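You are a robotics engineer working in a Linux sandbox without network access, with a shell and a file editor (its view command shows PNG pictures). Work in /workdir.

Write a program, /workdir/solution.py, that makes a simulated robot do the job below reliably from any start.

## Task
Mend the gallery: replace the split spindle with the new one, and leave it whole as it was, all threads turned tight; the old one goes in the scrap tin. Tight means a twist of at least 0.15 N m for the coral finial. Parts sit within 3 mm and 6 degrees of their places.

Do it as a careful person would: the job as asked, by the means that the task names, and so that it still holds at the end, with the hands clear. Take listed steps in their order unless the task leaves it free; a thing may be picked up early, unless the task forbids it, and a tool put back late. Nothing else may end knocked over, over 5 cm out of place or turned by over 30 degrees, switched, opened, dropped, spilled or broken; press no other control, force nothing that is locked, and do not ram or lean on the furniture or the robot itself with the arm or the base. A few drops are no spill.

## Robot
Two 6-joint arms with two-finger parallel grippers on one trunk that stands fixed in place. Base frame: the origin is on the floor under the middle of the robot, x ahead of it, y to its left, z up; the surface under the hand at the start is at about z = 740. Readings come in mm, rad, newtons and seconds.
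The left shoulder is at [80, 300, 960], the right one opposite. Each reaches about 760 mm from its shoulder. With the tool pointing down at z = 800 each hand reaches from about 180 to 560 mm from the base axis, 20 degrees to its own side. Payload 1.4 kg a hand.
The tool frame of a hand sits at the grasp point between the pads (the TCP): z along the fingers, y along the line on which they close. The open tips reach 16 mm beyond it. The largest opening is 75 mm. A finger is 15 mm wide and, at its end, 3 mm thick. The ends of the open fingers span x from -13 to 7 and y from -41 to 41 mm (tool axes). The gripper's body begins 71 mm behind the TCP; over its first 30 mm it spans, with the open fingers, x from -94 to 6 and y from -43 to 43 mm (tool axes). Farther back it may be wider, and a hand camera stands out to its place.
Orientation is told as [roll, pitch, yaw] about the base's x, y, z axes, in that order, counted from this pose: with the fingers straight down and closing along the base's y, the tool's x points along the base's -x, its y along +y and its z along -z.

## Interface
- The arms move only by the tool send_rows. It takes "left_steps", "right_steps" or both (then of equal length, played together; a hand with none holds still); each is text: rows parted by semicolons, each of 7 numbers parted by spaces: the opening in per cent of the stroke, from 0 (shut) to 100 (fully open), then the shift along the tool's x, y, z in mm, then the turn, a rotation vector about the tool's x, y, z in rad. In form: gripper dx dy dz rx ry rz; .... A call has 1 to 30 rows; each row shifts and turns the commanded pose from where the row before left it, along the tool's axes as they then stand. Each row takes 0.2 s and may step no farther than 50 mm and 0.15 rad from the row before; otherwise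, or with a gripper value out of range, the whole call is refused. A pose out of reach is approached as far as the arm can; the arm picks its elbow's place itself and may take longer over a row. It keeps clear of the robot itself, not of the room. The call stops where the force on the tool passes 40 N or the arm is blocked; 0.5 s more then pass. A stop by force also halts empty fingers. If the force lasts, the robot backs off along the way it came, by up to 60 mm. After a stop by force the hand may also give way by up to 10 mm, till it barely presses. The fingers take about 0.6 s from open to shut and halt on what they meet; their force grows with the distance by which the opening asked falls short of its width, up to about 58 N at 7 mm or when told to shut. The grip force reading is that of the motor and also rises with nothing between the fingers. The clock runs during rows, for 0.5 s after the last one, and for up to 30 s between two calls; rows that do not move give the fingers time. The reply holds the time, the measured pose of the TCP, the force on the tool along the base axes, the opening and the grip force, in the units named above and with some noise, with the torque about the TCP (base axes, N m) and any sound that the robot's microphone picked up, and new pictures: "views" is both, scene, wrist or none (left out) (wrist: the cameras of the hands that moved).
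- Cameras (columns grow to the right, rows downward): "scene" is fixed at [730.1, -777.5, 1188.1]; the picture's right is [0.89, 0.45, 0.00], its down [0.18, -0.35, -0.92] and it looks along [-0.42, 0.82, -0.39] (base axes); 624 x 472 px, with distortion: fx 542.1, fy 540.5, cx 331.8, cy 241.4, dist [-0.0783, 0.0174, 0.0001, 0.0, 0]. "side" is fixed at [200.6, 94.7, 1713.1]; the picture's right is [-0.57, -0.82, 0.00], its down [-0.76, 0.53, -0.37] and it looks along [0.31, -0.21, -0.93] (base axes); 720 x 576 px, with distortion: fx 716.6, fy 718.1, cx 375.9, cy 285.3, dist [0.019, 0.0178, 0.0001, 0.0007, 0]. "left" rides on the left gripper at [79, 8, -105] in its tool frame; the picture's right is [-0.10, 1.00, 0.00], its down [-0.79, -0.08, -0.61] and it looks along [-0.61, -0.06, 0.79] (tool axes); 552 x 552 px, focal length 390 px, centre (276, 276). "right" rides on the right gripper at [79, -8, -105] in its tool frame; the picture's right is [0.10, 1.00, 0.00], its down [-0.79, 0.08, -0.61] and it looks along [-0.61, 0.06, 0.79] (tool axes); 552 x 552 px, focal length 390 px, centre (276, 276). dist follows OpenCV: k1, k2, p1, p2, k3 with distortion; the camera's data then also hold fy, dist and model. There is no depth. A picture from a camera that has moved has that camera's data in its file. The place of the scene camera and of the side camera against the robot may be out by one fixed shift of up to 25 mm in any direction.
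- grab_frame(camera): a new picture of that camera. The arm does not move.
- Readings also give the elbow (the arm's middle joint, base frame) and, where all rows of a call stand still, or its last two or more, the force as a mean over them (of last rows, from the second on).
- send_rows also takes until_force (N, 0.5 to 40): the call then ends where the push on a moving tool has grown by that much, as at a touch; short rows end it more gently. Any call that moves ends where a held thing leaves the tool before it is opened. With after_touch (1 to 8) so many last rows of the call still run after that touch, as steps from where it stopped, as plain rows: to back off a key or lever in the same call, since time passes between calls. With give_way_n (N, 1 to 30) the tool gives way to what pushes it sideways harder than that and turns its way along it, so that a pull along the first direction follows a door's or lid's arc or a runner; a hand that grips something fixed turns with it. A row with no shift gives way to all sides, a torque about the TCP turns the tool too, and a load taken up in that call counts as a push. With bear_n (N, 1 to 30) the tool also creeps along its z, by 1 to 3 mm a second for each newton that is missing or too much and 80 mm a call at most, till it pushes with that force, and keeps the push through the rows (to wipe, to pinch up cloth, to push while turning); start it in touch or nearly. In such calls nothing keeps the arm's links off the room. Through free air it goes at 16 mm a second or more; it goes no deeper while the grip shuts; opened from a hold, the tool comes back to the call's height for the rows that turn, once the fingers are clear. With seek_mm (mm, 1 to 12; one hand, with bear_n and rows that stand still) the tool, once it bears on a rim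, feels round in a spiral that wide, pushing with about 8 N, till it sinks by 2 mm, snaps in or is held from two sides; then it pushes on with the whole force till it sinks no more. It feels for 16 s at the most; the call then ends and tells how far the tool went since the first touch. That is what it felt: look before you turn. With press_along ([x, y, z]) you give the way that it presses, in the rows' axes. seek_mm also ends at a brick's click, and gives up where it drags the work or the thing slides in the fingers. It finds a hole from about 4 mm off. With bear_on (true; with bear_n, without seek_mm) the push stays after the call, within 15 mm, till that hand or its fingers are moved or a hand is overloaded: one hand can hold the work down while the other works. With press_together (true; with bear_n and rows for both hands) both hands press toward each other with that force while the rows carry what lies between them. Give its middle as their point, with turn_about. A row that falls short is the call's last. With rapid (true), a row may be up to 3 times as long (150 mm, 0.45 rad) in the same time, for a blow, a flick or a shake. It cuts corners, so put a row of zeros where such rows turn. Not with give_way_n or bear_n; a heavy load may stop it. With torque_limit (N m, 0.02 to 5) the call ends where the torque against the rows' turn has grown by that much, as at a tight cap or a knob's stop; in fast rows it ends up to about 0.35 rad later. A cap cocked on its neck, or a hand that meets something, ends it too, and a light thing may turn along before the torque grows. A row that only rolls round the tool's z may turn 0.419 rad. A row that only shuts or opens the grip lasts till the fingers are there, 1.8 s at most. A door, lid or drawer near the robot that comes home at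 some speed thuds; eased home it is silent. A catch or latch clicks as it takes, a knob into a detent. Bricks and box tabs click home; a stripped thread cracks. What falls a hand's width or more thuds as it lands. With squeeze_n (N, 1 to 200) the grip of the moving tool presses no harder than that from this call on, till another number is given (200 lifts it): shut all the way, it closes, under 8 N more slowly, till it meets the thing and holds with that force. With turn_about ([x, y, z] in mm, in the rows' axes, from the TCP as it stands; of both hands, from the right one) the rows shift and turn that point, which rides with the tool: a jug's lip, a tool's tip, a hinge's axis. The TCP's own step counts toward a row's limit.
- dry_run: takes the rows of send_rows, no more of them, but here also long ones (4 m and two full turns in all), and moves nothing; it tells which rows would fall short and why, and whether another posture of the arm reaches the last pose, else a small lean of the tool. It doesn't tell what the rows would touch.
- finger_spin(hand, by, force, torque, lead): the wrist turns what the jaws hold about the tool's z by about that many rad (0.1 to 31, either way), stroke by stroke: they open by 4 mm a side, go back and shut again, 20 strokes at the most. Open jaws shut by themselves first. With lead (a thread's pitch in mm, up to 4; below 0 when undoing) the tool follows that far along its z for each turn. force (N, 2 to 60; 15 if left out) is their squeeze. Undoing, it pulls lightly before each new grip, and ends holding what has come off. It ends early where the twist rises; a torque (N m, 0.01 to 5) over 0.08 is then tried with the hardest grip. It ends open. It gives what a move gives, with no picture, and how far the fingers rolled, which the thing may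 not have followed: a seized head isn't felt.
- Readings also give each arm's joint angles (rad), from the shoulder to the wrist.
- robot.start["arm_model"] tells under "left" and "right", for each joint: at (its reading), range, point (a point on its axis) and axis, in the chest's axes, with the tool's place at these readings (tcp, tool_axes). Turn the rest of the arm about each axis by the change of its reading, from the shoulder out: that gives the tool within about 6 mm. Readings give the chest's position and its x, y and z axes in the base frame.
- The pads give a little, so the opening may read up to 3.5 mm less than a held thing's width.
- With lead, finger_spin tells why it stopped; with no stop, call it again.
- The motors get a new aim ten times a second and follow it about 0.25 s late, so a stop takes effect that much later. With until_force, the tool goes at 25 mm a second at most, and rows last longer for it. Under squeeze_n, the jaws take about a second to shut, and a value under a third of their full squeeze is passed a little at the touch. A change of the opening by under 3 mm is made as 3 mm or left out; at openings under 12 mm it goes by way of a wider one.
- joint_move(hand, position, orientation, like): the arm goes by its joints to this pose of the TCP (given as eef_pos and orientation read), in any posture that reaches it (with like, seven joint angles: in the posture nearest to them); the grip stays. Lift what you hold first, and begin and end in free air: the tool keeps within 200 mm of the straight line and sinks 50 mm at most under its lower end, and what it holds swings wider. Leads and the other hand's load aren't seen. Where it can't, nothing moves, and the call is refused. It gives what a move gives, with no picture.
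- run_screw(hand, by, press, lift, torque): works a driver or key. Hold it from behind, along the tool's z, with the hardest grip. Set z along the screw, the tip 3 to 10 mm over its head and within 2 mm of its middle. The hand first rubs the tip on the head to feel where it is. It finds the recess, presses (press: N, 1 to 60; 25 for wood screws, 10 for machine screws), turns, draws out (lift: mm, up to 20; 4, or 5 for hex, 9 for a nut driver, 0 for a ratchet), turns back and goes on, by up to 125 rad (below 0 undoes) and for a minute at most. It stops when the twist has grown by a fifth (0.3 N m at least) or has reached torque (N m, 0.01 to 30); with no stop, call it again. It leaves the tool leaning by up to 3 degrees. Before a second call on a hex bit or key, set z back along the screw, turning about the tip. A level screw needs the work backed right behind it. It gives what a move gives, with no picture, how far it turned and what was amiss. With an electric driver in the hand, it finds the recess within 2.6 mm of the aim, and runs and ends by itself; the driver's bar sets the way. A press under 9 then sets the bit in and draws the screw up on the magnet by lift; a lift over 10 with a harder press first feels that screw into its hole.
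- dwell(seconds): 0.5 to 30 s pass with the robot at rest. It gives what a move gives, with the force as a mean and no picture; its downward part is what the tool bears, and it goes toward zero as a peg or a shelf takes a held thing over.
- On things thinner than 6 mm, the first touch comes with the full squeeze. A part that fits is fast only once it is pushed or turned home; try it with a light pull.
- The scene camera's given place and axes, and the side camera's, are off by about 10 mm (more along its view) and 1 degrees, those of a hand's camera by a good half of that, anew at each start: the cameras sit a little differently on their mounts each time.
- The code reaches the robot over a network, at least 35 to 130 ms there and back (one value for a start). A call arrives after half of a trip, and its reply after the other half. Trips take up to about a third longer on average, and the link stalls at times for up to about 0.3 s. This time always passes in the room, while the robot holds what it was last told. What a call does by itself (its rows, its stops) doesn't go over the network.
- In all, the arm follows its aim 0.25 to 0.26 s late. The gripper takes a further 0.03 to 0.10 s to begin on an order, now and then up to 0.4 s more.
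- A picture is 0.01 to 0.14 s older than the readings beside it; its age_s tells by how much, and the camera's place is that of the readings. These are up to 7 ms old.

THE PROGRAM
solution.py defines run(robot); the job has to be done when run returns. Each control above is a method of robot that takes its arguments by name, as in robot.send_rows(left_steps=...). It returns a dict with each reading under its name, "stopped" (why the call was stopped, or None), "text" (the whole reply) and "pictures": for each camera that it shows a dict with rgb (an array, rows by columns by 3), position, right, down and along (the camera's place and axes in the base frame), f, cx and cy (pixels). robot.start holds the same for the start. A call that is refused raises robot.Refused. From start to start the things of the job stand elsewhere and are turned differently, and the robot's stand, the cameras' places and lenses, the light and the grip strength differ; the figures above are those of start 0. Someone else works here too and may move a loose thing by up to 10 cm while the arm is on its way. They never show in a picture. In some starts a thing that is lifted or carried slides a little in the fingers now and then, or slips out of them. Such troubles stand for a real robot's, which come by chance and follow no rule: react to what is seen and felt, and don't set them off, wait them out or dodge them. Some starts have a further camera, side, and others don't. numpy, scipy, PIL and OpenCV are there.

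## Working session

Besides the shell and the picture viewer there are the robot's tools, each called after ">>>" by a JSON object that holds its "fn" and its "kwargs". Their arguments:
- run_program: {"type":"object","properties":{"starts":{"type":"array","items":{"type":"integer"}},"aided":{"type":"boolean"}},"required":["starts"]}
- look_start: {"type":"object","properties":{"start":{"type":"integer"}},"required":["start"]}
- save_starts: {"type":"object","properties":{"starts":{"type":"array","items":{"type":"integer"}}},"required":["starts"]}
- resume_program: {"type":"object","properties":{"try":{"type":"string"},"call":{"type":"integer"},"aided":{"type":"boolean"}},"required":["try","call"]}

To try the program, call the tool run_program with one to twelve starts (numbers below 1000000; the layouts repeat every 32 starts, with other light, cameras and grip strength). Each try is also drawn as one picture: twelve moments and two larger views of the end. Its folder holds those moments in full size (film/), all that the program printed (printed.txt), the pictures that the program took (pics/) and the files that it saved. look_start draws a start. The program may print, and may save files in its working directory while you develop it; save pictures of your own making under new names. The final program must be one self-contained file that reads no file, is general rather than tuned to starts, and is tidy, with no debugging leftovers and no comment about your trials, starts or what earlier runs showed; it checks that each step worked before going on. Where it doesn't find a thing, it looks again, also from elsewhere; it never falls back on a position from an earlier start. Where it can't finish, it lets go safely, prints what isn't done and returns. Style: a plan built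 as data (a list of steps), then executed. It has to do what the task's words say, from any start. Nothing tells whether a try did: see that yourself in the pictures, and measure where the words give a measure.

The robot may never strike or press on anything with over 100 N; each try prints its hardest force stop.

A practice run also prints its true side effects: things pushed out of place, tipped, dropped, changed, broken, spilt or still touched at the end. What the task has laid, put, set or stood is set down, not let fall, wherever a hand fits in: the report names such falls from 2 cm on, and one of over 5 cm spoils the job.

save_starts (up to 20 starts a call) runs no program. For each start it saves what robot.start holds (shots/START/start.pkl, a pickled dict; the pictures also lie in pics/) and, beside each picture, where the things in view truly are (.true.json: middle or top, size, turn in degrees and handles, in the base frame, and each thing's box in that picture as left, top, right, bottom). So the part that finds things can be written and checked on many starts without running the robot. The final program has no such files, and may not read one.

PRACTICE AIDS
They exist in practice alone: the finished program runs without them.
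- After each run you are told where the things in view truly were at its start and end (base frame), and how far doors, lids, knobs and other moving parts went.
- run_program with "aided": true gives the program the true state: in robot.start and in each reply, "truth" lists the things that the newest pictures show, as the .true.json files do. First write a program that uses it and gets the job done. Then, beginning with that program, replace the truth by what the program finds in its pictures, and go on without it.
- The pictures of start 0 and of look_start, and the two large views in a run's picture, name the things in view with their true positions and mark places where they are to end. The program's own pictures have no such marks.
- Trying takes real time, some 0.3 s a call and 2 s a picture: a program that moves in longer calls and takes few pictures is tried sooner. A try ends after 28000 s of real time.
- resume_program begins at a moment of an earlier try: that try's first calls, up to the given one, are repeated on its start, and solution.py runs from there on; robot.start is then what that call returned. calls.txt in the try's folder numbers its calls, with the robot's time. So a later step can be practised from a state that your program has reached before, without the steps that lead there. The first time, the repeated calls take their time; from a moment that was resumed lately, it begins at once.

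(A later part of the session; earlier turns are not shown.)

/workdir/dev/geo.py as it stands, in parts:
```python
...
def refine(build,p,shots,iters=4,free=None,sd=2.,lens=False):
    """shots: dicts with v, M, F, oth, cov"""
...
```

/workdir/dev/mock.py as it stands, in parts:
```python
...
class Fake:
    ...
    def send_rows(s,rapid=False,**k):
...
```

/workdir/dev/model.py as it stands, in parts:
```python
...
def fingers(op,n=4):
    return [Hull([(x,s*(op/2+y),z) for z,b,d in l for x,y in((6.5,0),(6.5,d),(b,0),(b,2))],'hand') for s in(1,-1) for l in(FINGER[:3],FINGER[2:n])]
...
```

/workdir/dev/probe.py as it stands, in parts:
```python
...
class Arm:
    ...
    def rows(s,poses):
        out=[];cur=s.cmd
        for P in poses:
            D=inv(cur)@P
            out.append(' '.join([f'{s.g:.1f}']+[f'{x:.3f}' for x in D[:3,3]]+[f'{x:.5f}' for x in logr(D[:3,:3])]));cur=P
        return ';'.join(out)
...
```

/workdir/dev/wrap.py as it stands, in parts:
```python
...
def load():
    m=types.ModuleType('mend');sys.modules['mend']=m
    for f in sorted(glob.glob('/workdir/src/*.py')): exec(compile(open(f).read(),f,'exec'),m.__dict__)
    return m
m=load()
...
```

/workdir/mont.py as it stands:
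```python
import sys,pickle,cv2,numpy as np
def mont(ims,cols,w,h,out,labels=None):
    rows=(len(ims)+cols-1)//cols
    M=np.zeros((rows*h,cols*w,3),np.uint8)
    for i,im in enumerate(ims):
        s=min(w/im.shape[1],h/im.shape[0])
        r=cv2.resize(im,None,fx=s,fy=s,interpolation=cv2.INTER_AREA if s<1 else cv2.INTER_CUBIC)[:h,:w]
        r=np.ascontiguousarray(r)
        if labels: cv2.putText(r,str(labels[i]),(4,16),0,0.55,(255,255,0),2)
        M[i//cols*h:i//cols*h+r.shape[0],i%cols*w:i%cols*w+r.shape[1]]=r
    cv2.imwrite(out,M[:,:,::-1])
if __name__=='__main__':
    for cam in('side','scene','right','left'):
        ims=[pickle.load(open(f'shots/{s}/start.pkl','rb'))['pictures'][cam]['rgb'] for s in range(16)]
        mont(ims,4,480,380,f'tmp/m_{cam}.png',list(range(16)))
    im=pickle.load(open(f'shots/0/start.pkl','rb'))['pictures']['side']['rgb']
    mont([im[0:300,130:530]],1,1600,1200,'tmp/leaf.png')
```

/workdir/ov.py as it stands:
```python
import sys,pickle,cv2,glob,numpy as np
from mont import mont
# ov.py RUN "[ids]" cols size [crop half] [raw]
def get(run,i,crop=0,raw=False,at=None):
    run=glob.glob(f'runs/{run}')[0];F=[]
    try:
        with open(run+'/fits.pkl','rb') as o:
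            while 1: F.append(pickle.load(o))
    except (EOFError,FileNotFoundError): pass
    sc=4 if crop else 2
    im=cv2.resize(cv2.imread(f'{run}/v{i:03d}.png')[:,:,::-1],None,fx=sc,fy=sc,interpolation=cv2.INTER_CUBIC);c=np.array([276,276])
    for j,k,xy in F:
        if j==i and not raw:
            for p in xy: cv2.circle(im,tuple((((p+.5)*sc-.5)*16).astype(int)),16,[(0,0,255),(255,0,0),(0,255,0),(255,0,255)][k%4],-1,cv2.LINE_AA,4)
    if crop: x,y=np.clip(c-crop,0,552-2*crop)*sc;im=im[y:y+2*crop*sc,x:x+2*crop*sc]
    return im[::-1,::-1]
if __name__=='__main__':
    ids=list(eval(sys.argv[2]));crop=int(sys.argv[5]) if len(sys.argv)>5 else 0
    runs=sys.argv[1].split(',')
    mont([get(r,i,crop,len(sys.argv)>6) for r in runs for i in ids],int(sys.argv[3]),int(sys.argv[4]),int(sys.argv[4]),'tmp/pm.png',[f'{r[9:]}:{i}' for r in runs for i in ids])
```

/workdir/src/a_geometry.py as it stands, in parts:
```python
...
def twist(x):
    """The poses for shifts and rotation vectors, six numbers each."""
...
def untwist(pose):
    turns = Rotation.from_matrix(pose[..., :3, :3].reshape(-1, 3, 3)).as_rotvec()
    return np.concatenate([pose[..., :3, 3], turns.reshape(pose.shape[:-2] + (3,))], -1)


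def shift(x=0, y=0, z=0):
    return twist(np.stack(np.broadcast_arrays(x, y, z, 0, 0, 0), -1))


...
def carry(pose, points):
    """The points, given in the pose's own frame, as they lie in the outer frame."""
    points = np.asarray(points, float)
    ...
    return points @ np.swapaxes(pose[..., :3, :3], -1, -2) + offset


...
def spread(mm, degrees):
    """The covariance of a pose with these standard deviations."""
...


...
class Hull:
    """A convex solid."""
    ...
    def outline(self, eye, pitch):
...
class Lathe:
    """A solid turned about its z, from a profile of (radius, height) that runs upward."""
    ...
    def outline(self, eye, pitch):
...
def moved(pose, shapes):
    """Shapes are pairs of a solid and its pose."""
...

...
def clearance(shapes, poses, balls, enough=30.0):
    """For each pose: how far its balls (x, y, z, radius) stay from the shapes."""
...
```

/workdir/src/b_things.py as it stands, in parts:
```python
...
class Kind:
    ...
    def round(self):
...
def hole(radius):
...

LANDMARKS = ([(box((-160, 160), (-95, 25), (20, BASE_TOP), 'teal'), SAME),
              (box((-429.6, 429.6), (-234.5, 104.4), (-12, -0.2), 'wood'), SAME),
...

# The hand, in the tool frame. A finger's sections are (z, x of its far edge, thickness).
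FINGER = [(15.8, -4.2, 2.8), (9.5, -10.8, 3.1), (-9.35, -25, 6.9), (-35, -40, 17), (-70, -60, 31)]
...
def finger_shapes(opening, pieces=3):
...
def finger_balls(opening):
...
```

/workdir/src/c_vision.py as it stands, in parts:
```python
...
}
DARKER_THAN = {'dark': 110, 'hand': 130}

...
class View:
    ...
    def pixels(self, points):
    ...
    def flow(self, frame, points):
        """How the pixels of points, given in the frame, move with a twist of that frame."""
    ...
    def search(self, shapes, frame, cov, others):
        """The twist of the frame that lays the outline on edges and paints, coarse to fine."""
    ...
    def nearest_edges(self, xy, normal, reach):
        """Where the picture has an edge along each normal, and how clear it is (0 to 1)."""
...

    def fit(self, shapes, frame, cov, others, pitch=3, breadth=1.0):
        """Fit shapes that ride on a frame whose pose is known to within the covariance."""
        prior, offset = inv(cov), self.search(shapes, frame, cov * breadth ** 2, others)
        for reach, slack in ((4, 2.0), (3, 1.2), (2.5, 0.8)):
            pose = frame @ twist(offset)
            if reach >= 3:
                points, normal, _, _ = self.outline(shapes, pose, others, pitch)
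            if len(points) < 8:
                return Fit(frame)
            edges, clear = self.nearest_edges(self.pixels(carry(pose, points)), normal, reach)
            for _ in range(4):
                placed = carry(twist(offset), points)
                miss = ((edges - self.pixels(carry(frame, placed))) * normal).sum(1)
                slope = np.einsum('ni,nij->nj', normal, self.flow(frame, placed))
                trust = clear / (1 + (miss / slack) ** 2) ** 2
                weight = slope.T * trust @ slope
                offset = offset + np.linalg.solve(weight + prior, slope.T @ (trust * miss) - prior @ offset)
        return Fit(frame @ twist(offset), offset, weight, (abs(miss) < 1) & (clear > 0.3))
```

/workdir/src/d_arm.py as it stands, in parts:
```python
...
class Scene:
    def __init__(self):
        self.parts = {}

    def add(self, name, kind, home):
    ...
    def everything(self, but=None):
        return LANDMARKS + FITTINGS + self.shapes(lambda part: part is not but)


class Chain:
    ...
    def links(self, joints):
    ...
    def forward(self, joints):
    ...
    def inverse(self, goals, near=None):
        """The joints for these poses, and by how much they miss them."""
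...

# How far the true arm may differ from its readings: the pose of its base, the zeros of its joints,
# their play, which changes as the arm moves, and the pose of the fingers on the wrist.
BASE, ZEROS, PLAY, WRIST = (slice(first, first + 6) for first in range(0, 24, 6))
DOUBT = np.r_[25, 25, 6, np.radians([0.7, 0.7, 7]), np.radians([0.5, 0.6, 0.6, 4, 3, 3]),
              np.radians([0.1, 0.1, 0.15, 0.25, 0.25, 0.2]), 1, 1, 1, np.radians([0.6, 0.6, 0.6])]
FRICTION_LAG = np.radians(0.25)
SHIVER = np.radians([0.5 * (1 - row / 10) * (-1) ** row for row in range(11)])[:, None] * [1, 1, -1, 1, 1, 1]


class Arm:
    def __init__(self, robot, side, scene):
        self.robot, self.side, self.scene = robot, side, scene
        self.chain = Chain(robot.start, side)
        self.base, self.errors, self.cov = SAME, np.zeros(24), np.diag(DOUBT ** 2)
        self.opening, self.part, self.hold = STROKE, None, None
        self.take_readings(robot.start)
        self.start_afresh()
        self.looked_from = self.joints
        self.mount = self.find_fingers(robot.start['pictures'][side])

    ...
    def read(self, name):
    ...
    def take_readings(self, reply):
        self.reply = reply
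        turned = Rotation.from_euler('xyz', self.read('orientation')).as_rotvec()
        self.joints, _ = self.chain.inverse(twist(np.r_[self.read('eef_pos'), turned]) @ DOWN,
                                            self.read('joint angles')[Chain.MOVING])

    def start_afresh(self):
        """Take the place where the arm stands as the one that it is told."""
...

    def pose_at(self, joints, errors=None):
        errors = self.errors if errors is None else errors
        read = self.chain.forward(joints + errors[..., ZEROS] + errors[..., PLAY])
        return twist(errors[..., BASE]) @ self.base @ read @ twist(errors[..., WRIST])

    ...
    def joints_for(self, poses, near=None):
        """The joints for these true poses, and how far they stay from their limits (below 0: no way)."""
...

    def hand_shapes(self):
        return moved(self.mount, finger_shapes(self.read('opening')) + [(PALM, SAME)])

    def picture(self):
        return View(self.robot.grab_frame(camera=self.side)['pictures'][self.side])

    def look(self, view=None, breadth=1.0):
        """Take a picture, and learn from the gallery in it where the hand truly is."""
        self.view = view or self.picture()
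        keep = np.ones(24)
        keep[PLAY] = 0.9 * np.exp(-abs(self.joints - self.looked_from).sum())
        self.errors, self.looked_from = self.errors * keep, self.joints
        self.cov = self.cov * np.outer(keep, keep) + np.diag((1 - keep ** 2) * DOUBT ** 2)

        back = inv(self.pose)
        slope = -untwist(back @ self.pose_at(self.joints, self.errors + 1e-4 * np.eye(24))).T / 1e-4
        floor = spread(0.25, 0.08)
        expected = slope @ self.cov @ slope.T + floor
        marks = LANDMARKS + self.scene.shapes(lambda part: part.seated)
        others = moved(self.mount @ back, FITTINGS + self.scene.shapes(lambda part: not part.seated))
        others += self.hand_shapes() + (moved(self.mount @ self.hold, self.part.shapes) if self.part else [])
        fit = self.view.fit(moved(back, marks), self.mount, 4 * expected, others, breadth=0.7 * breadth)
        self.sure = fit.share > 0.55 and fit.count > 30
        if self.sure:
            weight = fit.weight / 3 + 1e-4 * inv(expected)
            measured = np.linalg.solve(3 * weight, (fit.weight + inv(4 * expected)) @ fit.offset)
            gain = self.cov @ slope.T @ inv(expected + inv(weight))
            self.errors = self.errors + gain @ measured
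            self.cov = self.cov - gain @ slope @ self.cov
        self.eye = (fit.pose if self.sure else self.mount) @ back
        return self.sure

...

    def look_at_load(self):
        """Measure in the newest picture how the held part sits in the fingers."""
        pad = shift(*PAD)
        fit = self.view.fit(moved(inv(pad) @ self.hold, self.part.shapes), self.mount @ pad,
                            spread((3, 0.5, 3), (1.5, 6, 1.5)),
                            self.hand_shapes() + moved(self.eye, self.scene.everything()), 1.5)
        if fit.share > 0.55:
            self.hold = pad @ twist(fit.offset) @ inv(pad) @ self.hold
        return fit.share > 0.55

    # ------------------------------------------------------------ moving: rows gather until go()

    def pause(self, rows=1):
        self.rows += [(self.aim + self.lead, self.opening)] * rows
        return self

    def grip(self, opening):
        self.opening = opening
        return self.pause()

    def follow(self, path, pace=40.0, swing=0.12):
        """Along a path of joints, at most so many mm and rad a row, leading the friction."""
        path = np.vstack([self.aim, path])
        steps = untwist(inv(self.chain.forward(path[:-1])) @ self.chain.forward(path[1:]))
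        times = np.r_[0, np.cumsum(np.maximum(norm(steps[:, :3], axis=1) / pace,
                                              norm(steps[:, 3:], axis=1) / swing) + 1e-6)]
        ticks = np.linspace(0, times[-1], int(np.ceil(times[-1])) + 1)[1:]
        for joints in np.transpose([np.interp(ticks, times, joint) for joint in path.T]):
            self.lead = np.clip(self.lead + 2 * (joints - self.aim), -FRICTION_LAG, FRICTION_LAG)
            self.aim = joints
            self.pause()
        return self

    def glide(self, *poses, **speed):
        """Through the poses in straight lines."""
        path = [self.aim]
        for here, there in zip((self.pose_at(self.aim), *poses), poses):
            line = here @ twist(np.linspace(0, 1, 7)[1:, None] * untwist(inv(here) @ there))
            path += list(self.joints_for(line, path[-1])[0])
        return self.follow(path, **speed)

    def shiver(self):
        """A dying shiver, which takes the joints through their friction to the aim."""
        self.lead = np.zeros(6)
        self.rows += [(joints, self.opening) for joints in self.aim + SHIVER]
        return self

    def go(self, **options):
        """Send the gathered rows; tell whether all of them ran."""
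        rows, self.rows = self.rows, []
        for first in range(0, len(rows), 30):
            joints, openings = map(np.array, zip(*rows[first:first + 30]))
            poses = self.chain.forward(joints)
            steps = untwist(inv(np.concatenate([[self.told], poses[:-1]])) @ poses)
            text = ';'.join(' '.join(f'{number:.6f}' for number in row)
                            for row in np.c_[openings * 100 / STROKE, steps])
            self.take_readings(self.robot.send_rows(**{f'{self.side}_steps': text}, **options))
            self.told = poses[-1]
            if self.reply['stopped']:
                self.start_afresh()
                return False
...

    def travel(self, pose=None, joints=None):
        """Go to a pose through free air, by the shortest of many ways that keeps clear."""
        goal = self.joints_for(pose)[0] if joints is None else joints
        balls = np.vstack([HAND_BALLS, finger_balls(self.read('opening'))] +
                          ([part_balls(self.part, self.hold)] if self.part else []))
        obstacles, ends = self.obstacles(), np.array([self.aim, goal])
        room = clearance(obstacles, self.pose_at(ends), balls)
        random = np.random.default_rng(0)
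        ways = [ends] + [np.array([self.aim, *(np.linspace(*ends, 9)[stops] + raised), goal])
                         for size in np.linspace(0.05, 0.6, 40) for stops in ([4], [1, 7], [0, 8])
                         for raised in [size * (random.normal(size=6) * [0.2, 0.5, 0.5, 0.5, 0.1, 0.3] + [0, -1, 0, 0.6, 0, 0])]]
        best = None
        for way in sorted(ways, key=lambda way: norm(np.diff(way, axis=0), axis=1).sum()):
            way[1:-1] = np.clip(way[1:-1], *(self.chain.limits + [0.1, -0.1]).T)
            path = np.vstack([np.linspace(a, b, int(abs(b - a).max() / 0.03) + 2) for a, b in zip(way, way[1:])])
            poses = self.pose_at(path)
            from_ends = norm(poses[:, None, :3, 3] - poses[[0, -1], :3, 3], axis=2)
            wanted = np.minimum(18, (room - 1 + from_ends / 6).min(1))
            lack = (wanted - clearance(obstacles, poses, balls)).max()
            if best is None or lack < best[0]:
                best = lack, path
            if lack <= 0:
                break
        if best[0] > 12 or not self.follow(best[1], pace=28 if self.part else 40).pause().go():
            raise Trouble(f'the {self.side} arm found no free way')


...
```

>>> {"fn": "run_program", "kwargs": {"starts": [128]}}

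```text
start 128: the program ran to its end; ended at 45 s after 400 calls; force stops 0; side effects: none; picture: runs/013_start128/film.png
truly, at the start (base frame, mm): spindle middle [508.0, -70.0, 822.0], turned -90.0 degrees; spindle middle [488.0, -425.0, 796.0], turned -90.0 degrees; spindle middle [508.0, -160.0, 822.0], turned -90.0 degrees; spindle middle [508.0, -205.0, 822.0], turned -90.0 degrees; spindle middle [508.0, -250.0, 822.0], turned -90.0 degrees; gallery rail middle [508.0, -160.0, 859.0], turned -90.0 degrees; oak capping strip middle [508.0, -160.0, 870.0], turned -90.0 degrees; brass collar middle [508.0, -20.0, 878.0], turned -90.0 degrees; brass collar middle [508.0, -300.0, 878.0], turned -90.0 degrees; coral finial middle [508.0, -20.0, 899.0], turned -90.0 degrees; coral finial middle [508.0, -300.0, 899.0], turned -90.0 degrees; split spindle middle [508.0, -115.0, 822.0], turned -90.0 degrees; scrap tray top [528.0, 140.0, 756.0], turned -90.0 degrees; repair work board middle [443.0, -160.0, 753.0], turned -90.0 degrees; dresser gallery middle [473.0, -160.0, 822.0], turned -90.0 degrees; scrap tin middle [528.0, 140.0, 764.0], turned -90.0 degrees
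truly, at the end (base frame, mm): spindle middle [508.0, -70.0, 822.0], turned -90.0 degrees; spindle middle [488.0, -425.0, 796.0], turned -90.0 degrees; spindle middle [508.0, -160.0, 822.0], turned -90.0 degrees; spindle middle [508.0, -205.0, 822.0], turned -90.0 degrees; spindle middle [508.0, -250.0, 822.0], turned -90.0 degrees; gallery rail middle [508.0, -160.0, 859.0], turned -90.0 degrees; oak capping strip middle [508.0, -160.0, 870.0], turned -90.0 degrees; brass collar middle [508.0, -20.0, 878.0], turned -90.0 degrees; brass collar middle [508.0, -300.0, 878.0], turned -90.0 degrees; coral finial middle [508.0, -20.0, 899.0], turned -90.0 degrees; coral finial middle [508.0, -300.0, 899.0], turned -90.0 degrees; split spindle middle [508.0, -115.0, 822.0], turned -90.0 degrees; scrap tray top [528.0, 140.0, 756.0], turned -90.0 degrees; repair work board middle [443.0, -160.0, 753.0], turned -90.0 degrees; dresser gallery middle [473.0, -160.0, 822.0], turned -90.0 degrees; scrap tin middle [528.0, 140.0, 764.0], turned -90.0 degrees
```

```bash
cd /workdir && python3 -c "
import pickle,re,collections
D=pickle.load(open('runs/013_start128/dry.pkl','rb'))
for t,n in collections.Counter(re.sub(r'[\d.]{3,}','#',d[2])[:200] for d in D).most_common(8): print(n,t)"
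```

```text
291 every row is in reach
39 right hand would fall short: row 1 (row 1: joint 4 at its end (1 is at the shoulder); short by # mm and # rad; another posture of the arm reaches the last pose)
27 right hand would fall short: row 1, 2 (row 1: joint 4 at its end (1 is at the shoulder); short by # mm and # rad; another posture of the arm reaches the last pose)
16 right hand would fall short: row 2 (row 2: the arm would meet the robot's body; short by # mm and # rad; no clear posture reaches the last pose from here)
10 right hand would fall short: row 2 (row 2: the arm would meet the robot's body; short by # mm and # rad; no clear posture reaches the last pose from here; it does with the tool turned by [-#, #, -#] r
6 right hand would fall short: row 2 (row 2: the arm would meet the robot's body; short by # mm and # rad; no clear posture reaches the last pose from here; it does with the tool turned by [#, #, #] rad
5 right hand would fall short: row 2 (row 2: the arm would meet the robot's body; short by # mm and # rad; no clear posture reaches the last pose from here; it does with the tool turned by [-#, #, #] ra
3 right hand would fall short: row 1 (row 1: the arm can't take that pose from this posture; short by # mm and # rad; another posture of the arm reaches the last pose)
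```

```bash
cd /workdir && cat > dev/t17.py <<'E'
from wrap import *
import re
D=pickle.load(open('runs/013_start128/dry.pkl','rb'))
D=[d for d in D if 'every' in d[2] or 'body' in d[2]]
P=np.array([d[0] for d in D]);bad=np.array(['body' in d[2] for d in D])
B=np.vstack([m.HAND_BALLS,m.finger_balls(75)])
cyl=lambda r,a,b:m.Lathe([(r,a),(r,b)],'none')
F=np.array([m.clearance(o,P,B,200) for o in ([(m.ROBOT_TRUNK,m.SAME)],[(cyl(1,850,1000),m.shift(80,-300))],[(cyl(1,850,1500),m.shift(0,0))])]).T
for f,d in zip(F[bad],[d for d in D if 'body' in d[2]]): print(f.round(),d[0][:3,3].round(),re.search(r'by ([\d.]+)',d[2]).group(1))
print(np.sort(F[~bad],0)[:10].T.round())
E
python3 dev/t17.py
```

```text
[-36.  18. 200.] [ 171. -244.  808.] 50.0
[-19.  58. 200.] [ 200. -230.  804.] 24.0
[ 73.  13. 200.] [ 179. -308.  945.] 58.0
[-26. 137. 103.] [ 174. -120.  839.] 38.0
[-18. 167. 125.] [199. -26. 810.] 24.0
[-29. 118. 125.] [ 183. -147.  832.] 36.0
[-26.  97. 120.] [174. -74. 846.] 37.0
[-10. 200. 132.] [203.  77. 841.] 10.0
[-10. 114. 148.] [ 190. -100.  862.] 7.0
[ 40.   4. 200.] [ 229. -328.  899.] 54.0
[  5.  -3. 200.] [ 180. -236.  877.] 34.0
[ -4.  71. 200.] [ 204. -377.  821.] 6.0
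[ -2. 111. 110.] [170. -92. 870.] 18.0
[ -2.   4. 200.] [ 169. -357.  867.] 74.0
[-22. 200. 128.] [282. -12. 807.] 19.0
[-36.   2. 200.] [ 175. -340.  810.] 50.0
[-13. 108. 114.] [ 184. -127.  812.] 13.0
[ 51.  14. 200.] [ 182. -349.  923.] 20.0
[-33. 115. 145.] [ 175. -109.  812.] 42.0
[-25.  76. 152.] [ 180. -143.  847.] 28.0
[  0.  74. 124.] [ 181. -187.  872.] 6.0
[-36.  44. 200.] [ 178. -322.  809.] 43.0
[-29.  93. 187.] [ 263. -217.  811.] 36.0
[-30. 200.  48.] [168. 107. 827.] 40.0
[  3. 200. 116.] [181. -10. 874.] 7.0
[-33.  93. 145.] [ 222. -176.  792.] 66.0
[-32.  62. 147.] [ 179. -134.  791.] 49.0
[  0.  30. 149.] [ 170. -230.  872.] 14.0
[ -1.  89. 200.] [ 218. -206.  822.] 6.0
[ 38.  12. 200.] [ 219. -297.  872.] 24.0
[ -4.  54. 200.] [ 213. -391.  835.] 6.0
[ -4. 200. 108.] [173. 112. 868.] 30.0
[-40.  38. 200.] [ 216. -327.  799.] 64.0
[-13. 128. 149.] [208. -75. 815.] 17.0
[  6. 200. 152.] [241.  71. 809.] 8.0
[ -3.   7. 200.] [ 202. -251.  832.] 18.0
[ 47.   8. 200.] [ 174. -324.  919.] 7.0
[-15.  30. 193.] [ 196. -184.  831.] 17.0
[-18. 171. 108.] [193. -77. 846.] 22.0
[-30.  17. 200.] [ 176. -283.  813.] 40.0
[[-17.  -9.  -8.  -5.  -4.  -4.  -2.  -1.  -1.   0.]
 [ 12.  18.  23.  23.  26.  26.  28.  29.  32.  34.]
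 [ 35.  52.  59.  70.  73.  86.  87.  87.  88.  88.]]
```

```bash
cd /workdir && python3 - <<'E'
import ov
from mont import mont
L=[('010_start103',37,0),('010_start103',37,1),('010_start96',36,0),('010_start96',29,0),('010_start99',17,0),('010_start99',18,0)]
mont([ov.get(r,i,0,raw) for r,i,raw in L],3,520,520,'tmp/pm.png',[f'{r[9:]}:{i}' for r,i,_ in L])
E
```

```text
(no output)
```

View /workdir/tmp/pm.png

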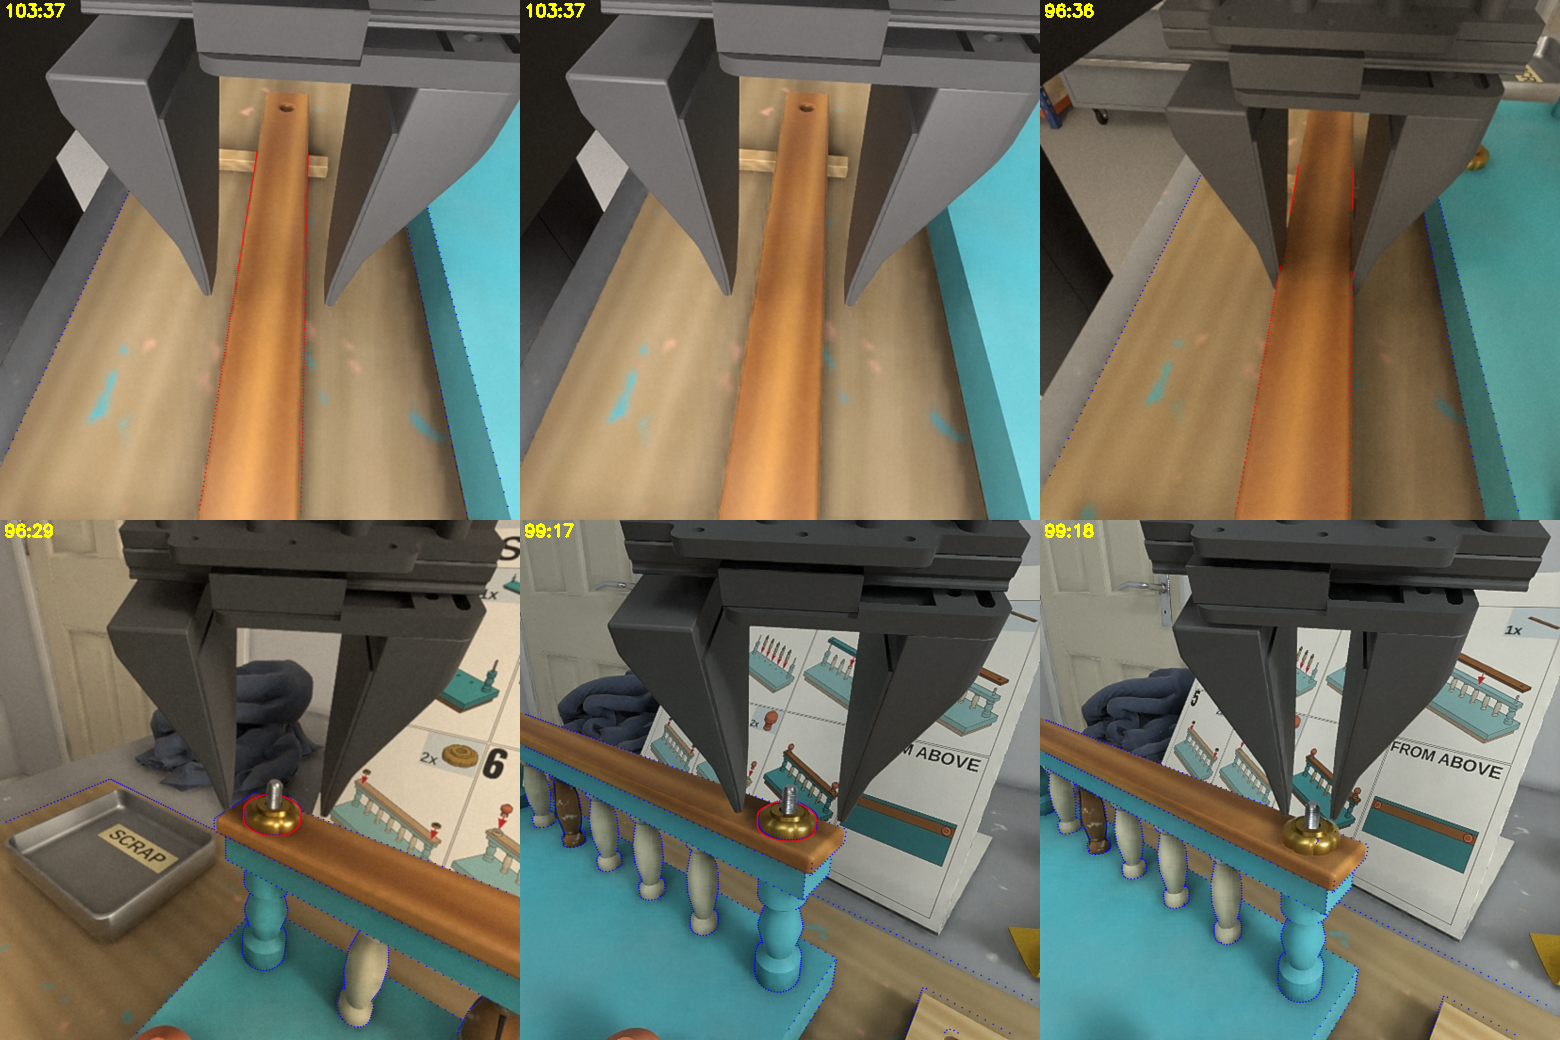

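```bash
cd /workdir && cp -r src tmp/src_v1 && python3 - <<'E'
import re
def sub(f,a,b,n=1):
    s=open(f).read();assert s.count(a)>=1,(f,a);open(f,'w').write(s.replace(a,b) if n==0 else s.replace(a,b,n))
def cut(f,a,z,b):
    s=open(f).read();i=s.index(a);j=s.index(z,i) if z else len(s);open(f,'w').write(s[:i]+b+s[j:])
open('dev/ed.py','w').write('''def sub(f,a,b,n=1):
    f=F[f];s=open(f).read();assert s.count(a)>=1,(f,a);open(f,'w').write(s.replace(a,b) if n==0 else s.replace(a,b,n))
def cut(f,a,z,b):
    f=F[f];s=open(f).read();i=s.index(a);j=s.index(z,i) if z else len(s);open(f,'w').write(s[:i]+b+s[j:])
import glob
F={f.split('/')[-1][0]:f for f in glob.glob('/workdir/src/*.py')}
''')
E
cd dev && python3 - <<'E'
from ed import *
cut('b','LANDMARKS = (','# The hand, in','''GALLERY = ([(box((-160, 160), (-95, 25), (20, BASE_TOP), 'teal'), SAME)]
           + [(POST, shift(x, 0, BASE_TOP)) for x in POSTS])
BOARD = ([(box((-429.6, 429.6), (-234.5, 104.4), (-12, -0.2), 'wood'), SAME),
          (box((200, 375), (-40, 60), (0, 14), 'wood'), SAME)]
         + [(box((-5, 5), (-221, -125), (0, 8), 'wood'), shift(x)) for x in (-100, 100)]
         + [(hole(4.25), shift(x, y, 14)) for x, y in RACK_HOLES])
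FITTINGS = ([(box((-148.5, 148.5), (-86, 16), (0, 20), 'oak'), SAME)]
            + [(STUD, shift(x)) for x in POSTS]
            + [(box((-7, 7), (-7, 7), (0, 12), 'wood'), shift(x, y))
               for x in (230, 300) for y in (-105, -175)])
SURROUNDS = [(box((-900, 900), (-300, 600), (-200, -12), 'none'), SAME),
             (Hull([(x, y, z) for x in (-300, 300) for y, z in ((120, -12), (180, 270), (400, -12))],
                   'none'), SAME)]

# The robot's slab, pole and shoulders, in its own frame.
TRUNK = ([(box((-150, 174), (-440, 440), (780, 859), 'none'), SAME)]
         + [(Lathe([(38, 850), (38, 1300)], 'none'), shift(x, y)) for x, y in ((0, 0), (80, 300), (80, -300))])

''')
cut('c','    def fit(self','','''    def refine(self, shapes, frame, cov, others, pitch, offset):
        """Draw the outline onto the edges next to it."""
        prior = inv(cov)
        for reach, slack in ((4, 2.0), (3, 1.2), (2.5, 0.8)):
            pose = frame @ twist(offset)
            if reach >= 3:
                points, normal, _, _ = self.outline(shapes, pose, others, pitch)
            if len(points) < 8:
                return Fit(frame)
            edges, clear = self.nearest_edges(self.pixels(carry(pose, points)), normal, reach)
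            for _ in range(4):
                placed = carry(twist(offset), points)
                miss = ((edges - self.pixels(carry(frame, placed))) * normal).sum(1)
                slope = np.einsum('ni,nij->nj', normal, self.flow(frame, placed))
                trust = clear / (1 + (miss / slack) ** 2) ** 2
                weight = slope.T * trust @ slope
                offset = offset + np.linalg.solve(weight + prior, slope.T @ (trust * miss) - prior @ offset)
        return Fit(frame @ twist(offset), offset, weight, (abs(miss) < 1) & (clear > 0.3))

    def fit(self, shapes, frame, cov, others, pitch=3, breadth=1.0):
        """Fit shapes that ride on a frame whose pose is known to within the covariance."""
        near = self.refine(shapes, frame, cov, others, pitch, np.zeros(6))
        if near.share > 0.82:
            return near
        offset = self.search(shapes, frame, cov * breadth ** 2, others)
        return max(near, self.refine(shapes, frame, cov, others, pitch, offset), key=lambda fit: fit.share)


''')
sub('d',"        self.parts = {}\n","        self.parts, self.arms, self.touches = {}, [], 0\n")
sub('d','return LANDMARKS + FITTINGS','return GALLERY + BOARD + FITTINGS')
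cut('d','# How far the true arm','class Arm','''# How far the true arm may differ from its readings: the pose of its base, the zeros of its joints,
# their play, which changes as the arm moves, and the pose of the fingers on the wrist. Last comes
# the drift of the board in the gallery's frame, since the gallery stands loose on it.
BASE, ZEROS, PLAY, WRIST, DRIFT = (slice(first, first + 6) for first in range(0, 30, 6))
DOUBT = np.r_[25, 25, 6, np.radians([0.7, 0.7, 7]), np.radians([0.5, 0.6, 0.6, 4, 3, 3]),
              np.radians([0.1, 0.1, 0.15, 0.25, 0.25, 0.2]), 1, 1, 1, np.radians([0.6, 0.6, 0.6]),
              0.8, 0.8, 0.01, np.radians([0.002, 0.002, 0.3])]
FRICTION_LAG = np.radians([0.22, 0.4, 0.35, 0.3, 0.3, 0.28])
TAKE_UP = np.radians([0.4, 0, 0, 0, 0.5, 0.5])
WRIST_POINT = (-44, 0, -190)


''')
sub('d','np.zeros(24), np.diag(DOUBT ** 2)','0 * DOUBT, np.diag(DOUBT ** 2)')
sub('d','self.opening, self.part, self.hold = STROKE, None, None','self.opening, self.part, self.hold, self.at_work = STROKE, None, None, False')
sub('d','        self.looked_from = self.joints\n','        self.looked_from, self.touches_seen = self.joints, 0\n')
sub('d','return twist(errors[..., BASE]) @ self.base @ read @ twist(errors[..., WRIST])','return self.stand(errors) @ read @ twist(errors[..., WRIST])')
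sub('d','    def pose_at(','''    def stand(self, errors):
        """The robot's frame in that of the gallery."""
        return twist(errors[..., DRIFT]) @ twist(errors[..., BASE]) @ self.base

    def pose_at(''')
sub('d','''self.chain.inverse(
            inv(twist(self.errors[BASE]) @ self.base) @ poses''','self.chain.inverse(inv(self.stand(self.errors)) @ poses')
cut('d','    def look(self','    def look_at_load','''    def in_the_way(self):
        """The hands and what they hold, in the camera's frame."""
        shapes = []
        for arm in self.scene.arms:
            if arm is self or arm.part:
                hand = finger_shapes(arm.read('opening')) + [(PALM, SAME)]
                hand += moved(arm.hold, arm.part.shapes) if arm.part else []
                shapes += moved(self.mount @ inv(self.pose) @ arm.pose, hand)
        return shapes

    def learn(self, marks, others, bearing, breadth):
        """Fit landmarks to the newest picture and correct the errors that have a bearing on them."""
        back = inv(self.pose_at(self.joints, bearing * self.errors))
        nudged = self.pose_at(self.joints, bearing * (self.errors + 1e-4 * np.eye(len(DOUBT))))
        slope = -untwist(back @ nudged).T / 1e-4
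        expected = slope @ self.cov @ slope.T + spread(0.25, 0.08)
        others = moved(self.mount @ inv(self.pose), others) + self.in_the_way()
        fit = self.view.fit(moved(back, marks), self.mount, 4 * expected, others, breadth=0.7 * breadth)
        if fit.share < 0.55 or fit.count < 30:
            return None
        weight = fit.weight / 3 + 1e-4 * inv(expected)
        measured = np.linalg.solve(3 * weight, (fit.weight + inv(4 * expected)) @ fit.offset)
        gain = self.cov @ slope.T @ inv(expected + inv(weight))
        self.errors = self.errors + gain @ measured
        self.cov = self.cov - gain @ slope @ self.cov
        return fit.pose @ back

    def look(self, view=None, breadth=1.0):
        """Take a picture and learn from it where the hand truly is; tell whether it shows the gallery."""
        self.view = view or self.picture()
        keep, on_board = np.ones((2, len(DOUBT)))
        keep[PLAY], on_board[DRIFT] = 0.9 * np.exp(-abs(self.joints - self.looked_from).sum()), 0
        growth = 1 - keep ** 2
        growth[DRIFT] = min(0.03 + 0.4 * (self.scene.touches - self.touches_seen), 4)
        self.errors, self.looked_from, self.touches_seen = self.errors * keep, self.joints, self.scene.touches
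        self.cov = self.cov * np.outer(keep, keep) + np.diag(growth * DOUBT ** 2)

        gallery = GALLERY + self.scene.shapes(lambda part: part.seated)
        rest = FITTINGS + self.scene.shapes(lambda part: not part.seated)
        eye = self.learn(gallery, BOARD + rest, 1, breadth)
        if eye is not None or view is None:
            self.learn(BOARD, gallery + rest, on_board, 1.0)
        self.eye = self.mount @ inv(self.pose) if eye is None else eye
        return eye is not None

    def sight(self, part, pose, cov, about=SAME):
        """Look for a part near a pose in the newest picture: the fit, with its pose in the gallery."""
        own = [solid for solid, _ in part.shapes] if part.held else []
        others = moved(self.eye, self.scene.everything(but=part))
        others += [shape for shape in self.in_the_way() if shape[0] not in own]
        fit = self.view.fit(moved(inv(about), part.shapes), self.eye @ pose @ about, cov, others, 1.5)
        fit.pose = inv(self.eye) @ fit.pose @ inv(about)
        return fit

''')
cut('d','    def hand_shapes','    def picture','')
cut('d','    def look_at_load','    # ------------------------------------------------------------ moving','''    def look_at_load(self, witness=None):
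        """Measure in the newest picture, of this hand or another, how the held part sits in the fingers."""
        hand = self.pose if witness else inv(self.eye) @ self.mount
        cov = spread((4, 0.2, 0.6), (0.2, 2, 0.15)) if witness else spread((3, 0.5, 3), (1.5, 6, 1.5))
        fit = (witness or self).sight(self.part, hand @ self.hold, cov, inv(self.hold) @ shift(*PAD))
        if fit.share > SEEN:
            self.hold = inv(hand) @ fit.pose
        return fit.share > SEEN

''')
sub('c','DARKER_THAN = {',"SEEN = 0.42    # a thing counts as seen where this share of its outline lies on edges\nDARKER_THAN = {")
sub('d',"        self.opening = opening\n","        self.opening = opening\n        self.scene.touches += 1\n")
cut('d','    def follow(','    def travel(','''    def follow(self, path, pace=40.0, swing=0.12):
        """Along a path of joints, at most so many mm and rad a row, leading the friction."""
        path = np.vstack([self.aim, path])
        steps = inv(self.chain.forward(path[:-1])) @ self.chain.forward(path[1:])
        marks = np.array([(0, 0, 0), WRIST_POINT])
        times = np.r_[0, np.cumsum(np.maximum(norm(carry(steps, marks) - marks, axis=2).max(1) / pace,
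                                              norm(untwist(steps)[:, 3:], axis=1) / swing) + 1e-6)]
        ticks = np.linspace(0, times[-1], int(np.ceil(times[-1] * 0.98)) + 1)[1:]
        for joints in np.transpose([np.interp(ticks, times, joint) for joint in path.T]):
            self.lead = np.clip(self.lead + 2 * (joints - self.aim), -FRICTION_LAG, FRICTION_LAG)
            self.aim = joints
            self.pause()
        return self

    def glide(self, *poses, **speed):
        """Through the poses in straight lines."""
        path = [self.aim]
        for here, there in zip((self.pose_at(self.aim), *poses), poses):
            line = here @ twist(np.linspace(0, 1, 7)[1:, None] * untwist(inv(here) @ there))
            path += list(self.joints_for(line, path[-1])[0])
        return self.follow(path, **speed)

    def descend(self, pose, height=9):
        """Come down on a pose so that every joint ends on a known side of its friction."""
        self.follow([self.joints_for(shift(z=height) @ pose, self.aim)[0] + TAKE_UP], pace=15).pause()
        return self.glide(shift(z=height - 3) @ pose).glide(pose, pace=3).pause()

    def go(self, **options):
        """Send the gathered rows; tell whether all of them ran."""
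        rows, self.rows = self.rows, []
        for first in range(0, len(rows), 30):
            joints, openings = map(np.array, zip(*rows[first:first + 30]))
            poses = self.chain.forward(joints)
            steps = untwist(inv(np.concatenate([[self.told], poses[:-1]])) @ poses)
            text = ';'.join(' '.join(f'{number:.6f}' for number in row)
                            for row in np.c_[openings * 100 / STROKE, steps])
            self.take_readings(self.robot.send_rows(**{f'{self.side}_steps': text}, **options))
            self.told = poses[-1]
            if self.reply['stopped'] or 'out of reach' in self.reply['text']:
                self.start_afresh()
                if self.reply['stopped'] or norm((self.told - poses[-1])[:3, 3]) > 8:
                    return False
        return True

    def bulk(self):
        """A solid round the whole arm and its hand."""
        joints = [carry(link, point) for link, point in zip(self.chain.links(self.joints), self.chain.points)]
        points = np.vstack([carry(self.stand(self.errors), joints), carry(self.pose, HAND_BALLS[:, :3])])
        return Hull((points[:, None] + 80 * np.r_[np.eye(3), -np.eye(3)]).reshape(-1, 3), 'none')

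    def obstacles(self, but=None):
        shapes = self.scene.everything(but) + SURROUNDS + moved(self.stand(self.errors), TRUNK)
        for arm in self.scene.arms:
            if arm is not self and arm.part:
                shapes += [(arm.bulk(), SAME)] + moved(arm.load, arm.part.shapes)
        return shapes

''')
E
cat mock.py t15.py
```

```text
import sys;sys.path.insert(0,'/workdir/dev')
from wrap import *
LAY={0:(508,-160,-90),23:(508,-210,-90),2:(458,-160,-90),19:(458,-210,-90),8:(458,-110,-90),13:(458,-60,-90),3:(408,-10,-90),6:(408,-60,-90),7:(408,-110,-90),1:(402,175,-45),4:(437,140,-45)}
def mk(s):
    j=m.Job(types.SimpleNamespace(start=pickle.load(open(f'/workdir/shots/{s}/start.pkl','rb'))))
    x,y,h=LAY[s]
    for a in j.arms: a.base=m.inv(m.shift(x,y,752)@m.turn(z=h))
    return j
import wrap
class Fake:
    """ideal kinematic robot, no physics"""
    Refused=ValueError
    def __init__(s,st):
        s.start=st;s.r={k:v for k,v in st.items() if k!='pictures'};s.ch={h:m.Chain(st,h) for h in('left','right')}
        s.P={h:m.twist(np.r_[st[h+'_eef_pos'],m.Rotation.from_euler('xyz',st[h+'_orientation']).as_rotvec()])@m.DOWN for h in s.ch}
    def send_rows(s,rapid=False,**k):
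        s.r=dict(s.r);s.r['text']=''
        for h in s.ch:
            if h+'_steps' in k:
                R=np.array([r.split() for r in k[h+'_steps'].split(';')],float);f=3 if rapid else 1
                assert len(R)<=30 and m.norm(R[:,1:4],axis=1).max()<=50*f and m.norm(R[:,4:],axis=1).max()<=.15*f and 0<=R[:,0].min() and R[:,0].max()<=100,R
                Ps=[]
                for r in R: s.P[h]=s.P[h]@m.twist(r[1:]);Ps.append(s.P[h])
                miss=s.ch[h].inverse(np.array(Ps))[1].max()
                if miss>1: print('   REACH',round(miss),[x.name for x in traceback.extract_stack()[-7:-3]])
                s.r['time']+=.6+.2*len(R);s.r[h+'_eef_pos']=s.P[h][:3,3];s.r[h+'_orientation']=m.Rotation.from_matrix((s.P[h]@m.DOWN)[:3,:3]).as_euler('xyz');s.r[h+'_opening']=R[-1,0]*.75+3.5*(R[-1,0]<35)
        return s.r
    def grab_frame(s,camera): return dict(pictures=s.start['pictures'],text='',stopped=None)
from mock import *
def look(s,view=None,breadth=1):
    if not hasattr(s,'view'): s.view=m.View(s.robot.start['pictures'][s.side])
    s.eye=s.mount@m.inv(s.pose);s.sure=True;S.pic+=1;return True
m.Arm.look=look;m.Arm.picture=lambda s:None;m.Arm.look_at_load=lambda s:True
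def sight(s,part,pose,cov,breadth=1):
    f=m.Fit(pose,None,None,[1]*99)
    if part.name=='new spindle' and pose[0,3]>200 and m.norm(pose[:2,3]-(265,-20))>9: f.share=0
    return f
m.Arm.sight=sight
def cu(arm):
    arm.go(rapid=True)
    return arm.part is None and any(p.pose[2,3]>135.6 for p in arm.scene.parts.values())
m.Job.comes_up=staticmethod(cu)
tk=m.Arm.take_up;pd=m.Arm.put_down
def ht(a):
    P=a.pose;y=P[:3,1];h=np.degrees(np.arctan2(-y[0],y[1]));return f"{h:.0f}/{np.degrees(np.arcsin(-P[2,0])):.0f}/{a.joints_for(P)[1]:.1f}"
def t(s,p,q): out.append(f'{p.name.replace(" ","")[:6]}:{s.side[0]} {ht(s)}');tk(s,p,q)
def d(s,q): out.append('>'+ht(s)+' |');pd(s,q)
m.Arm.take_up=t;m.Arm.put_down=d
def fs(s):
    next(s.views_of([(x,0,68) for x in m.SOCKETS]));s.scene.add('split spindle',m.SPLIT_SPINDLE,s.parts.pop('spindle at -45').home)
m.Job.find_split_spindle=fs
for s in eval(sys.argv[1]):
    out=[];S.pic=0;x,y,h=LAY[s];m.Job.guess_gallery=lambda self,v:m.shift(x,y,752)@m.turn(z=h)
    r=Fake(pickle.load(open(f'/workdir/shots/{s}/start.pkl','rb')));t0=time.time();j=m.Job(r)
    try:
        for a,*dd in m.PLAN: getattr(j,a)(*dd)
    except m.Trouble as e: print('  TROUBLE',a,dd,e,[x.name for x in traceback.extract_tb(e.__traceback__)])
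    print(s,LAY[s],f"sim {r.r['time']:.0f} pics {S.pic} cpu {time.time()-t0:.0f}",*out[:int(sys.argv[2])])
```

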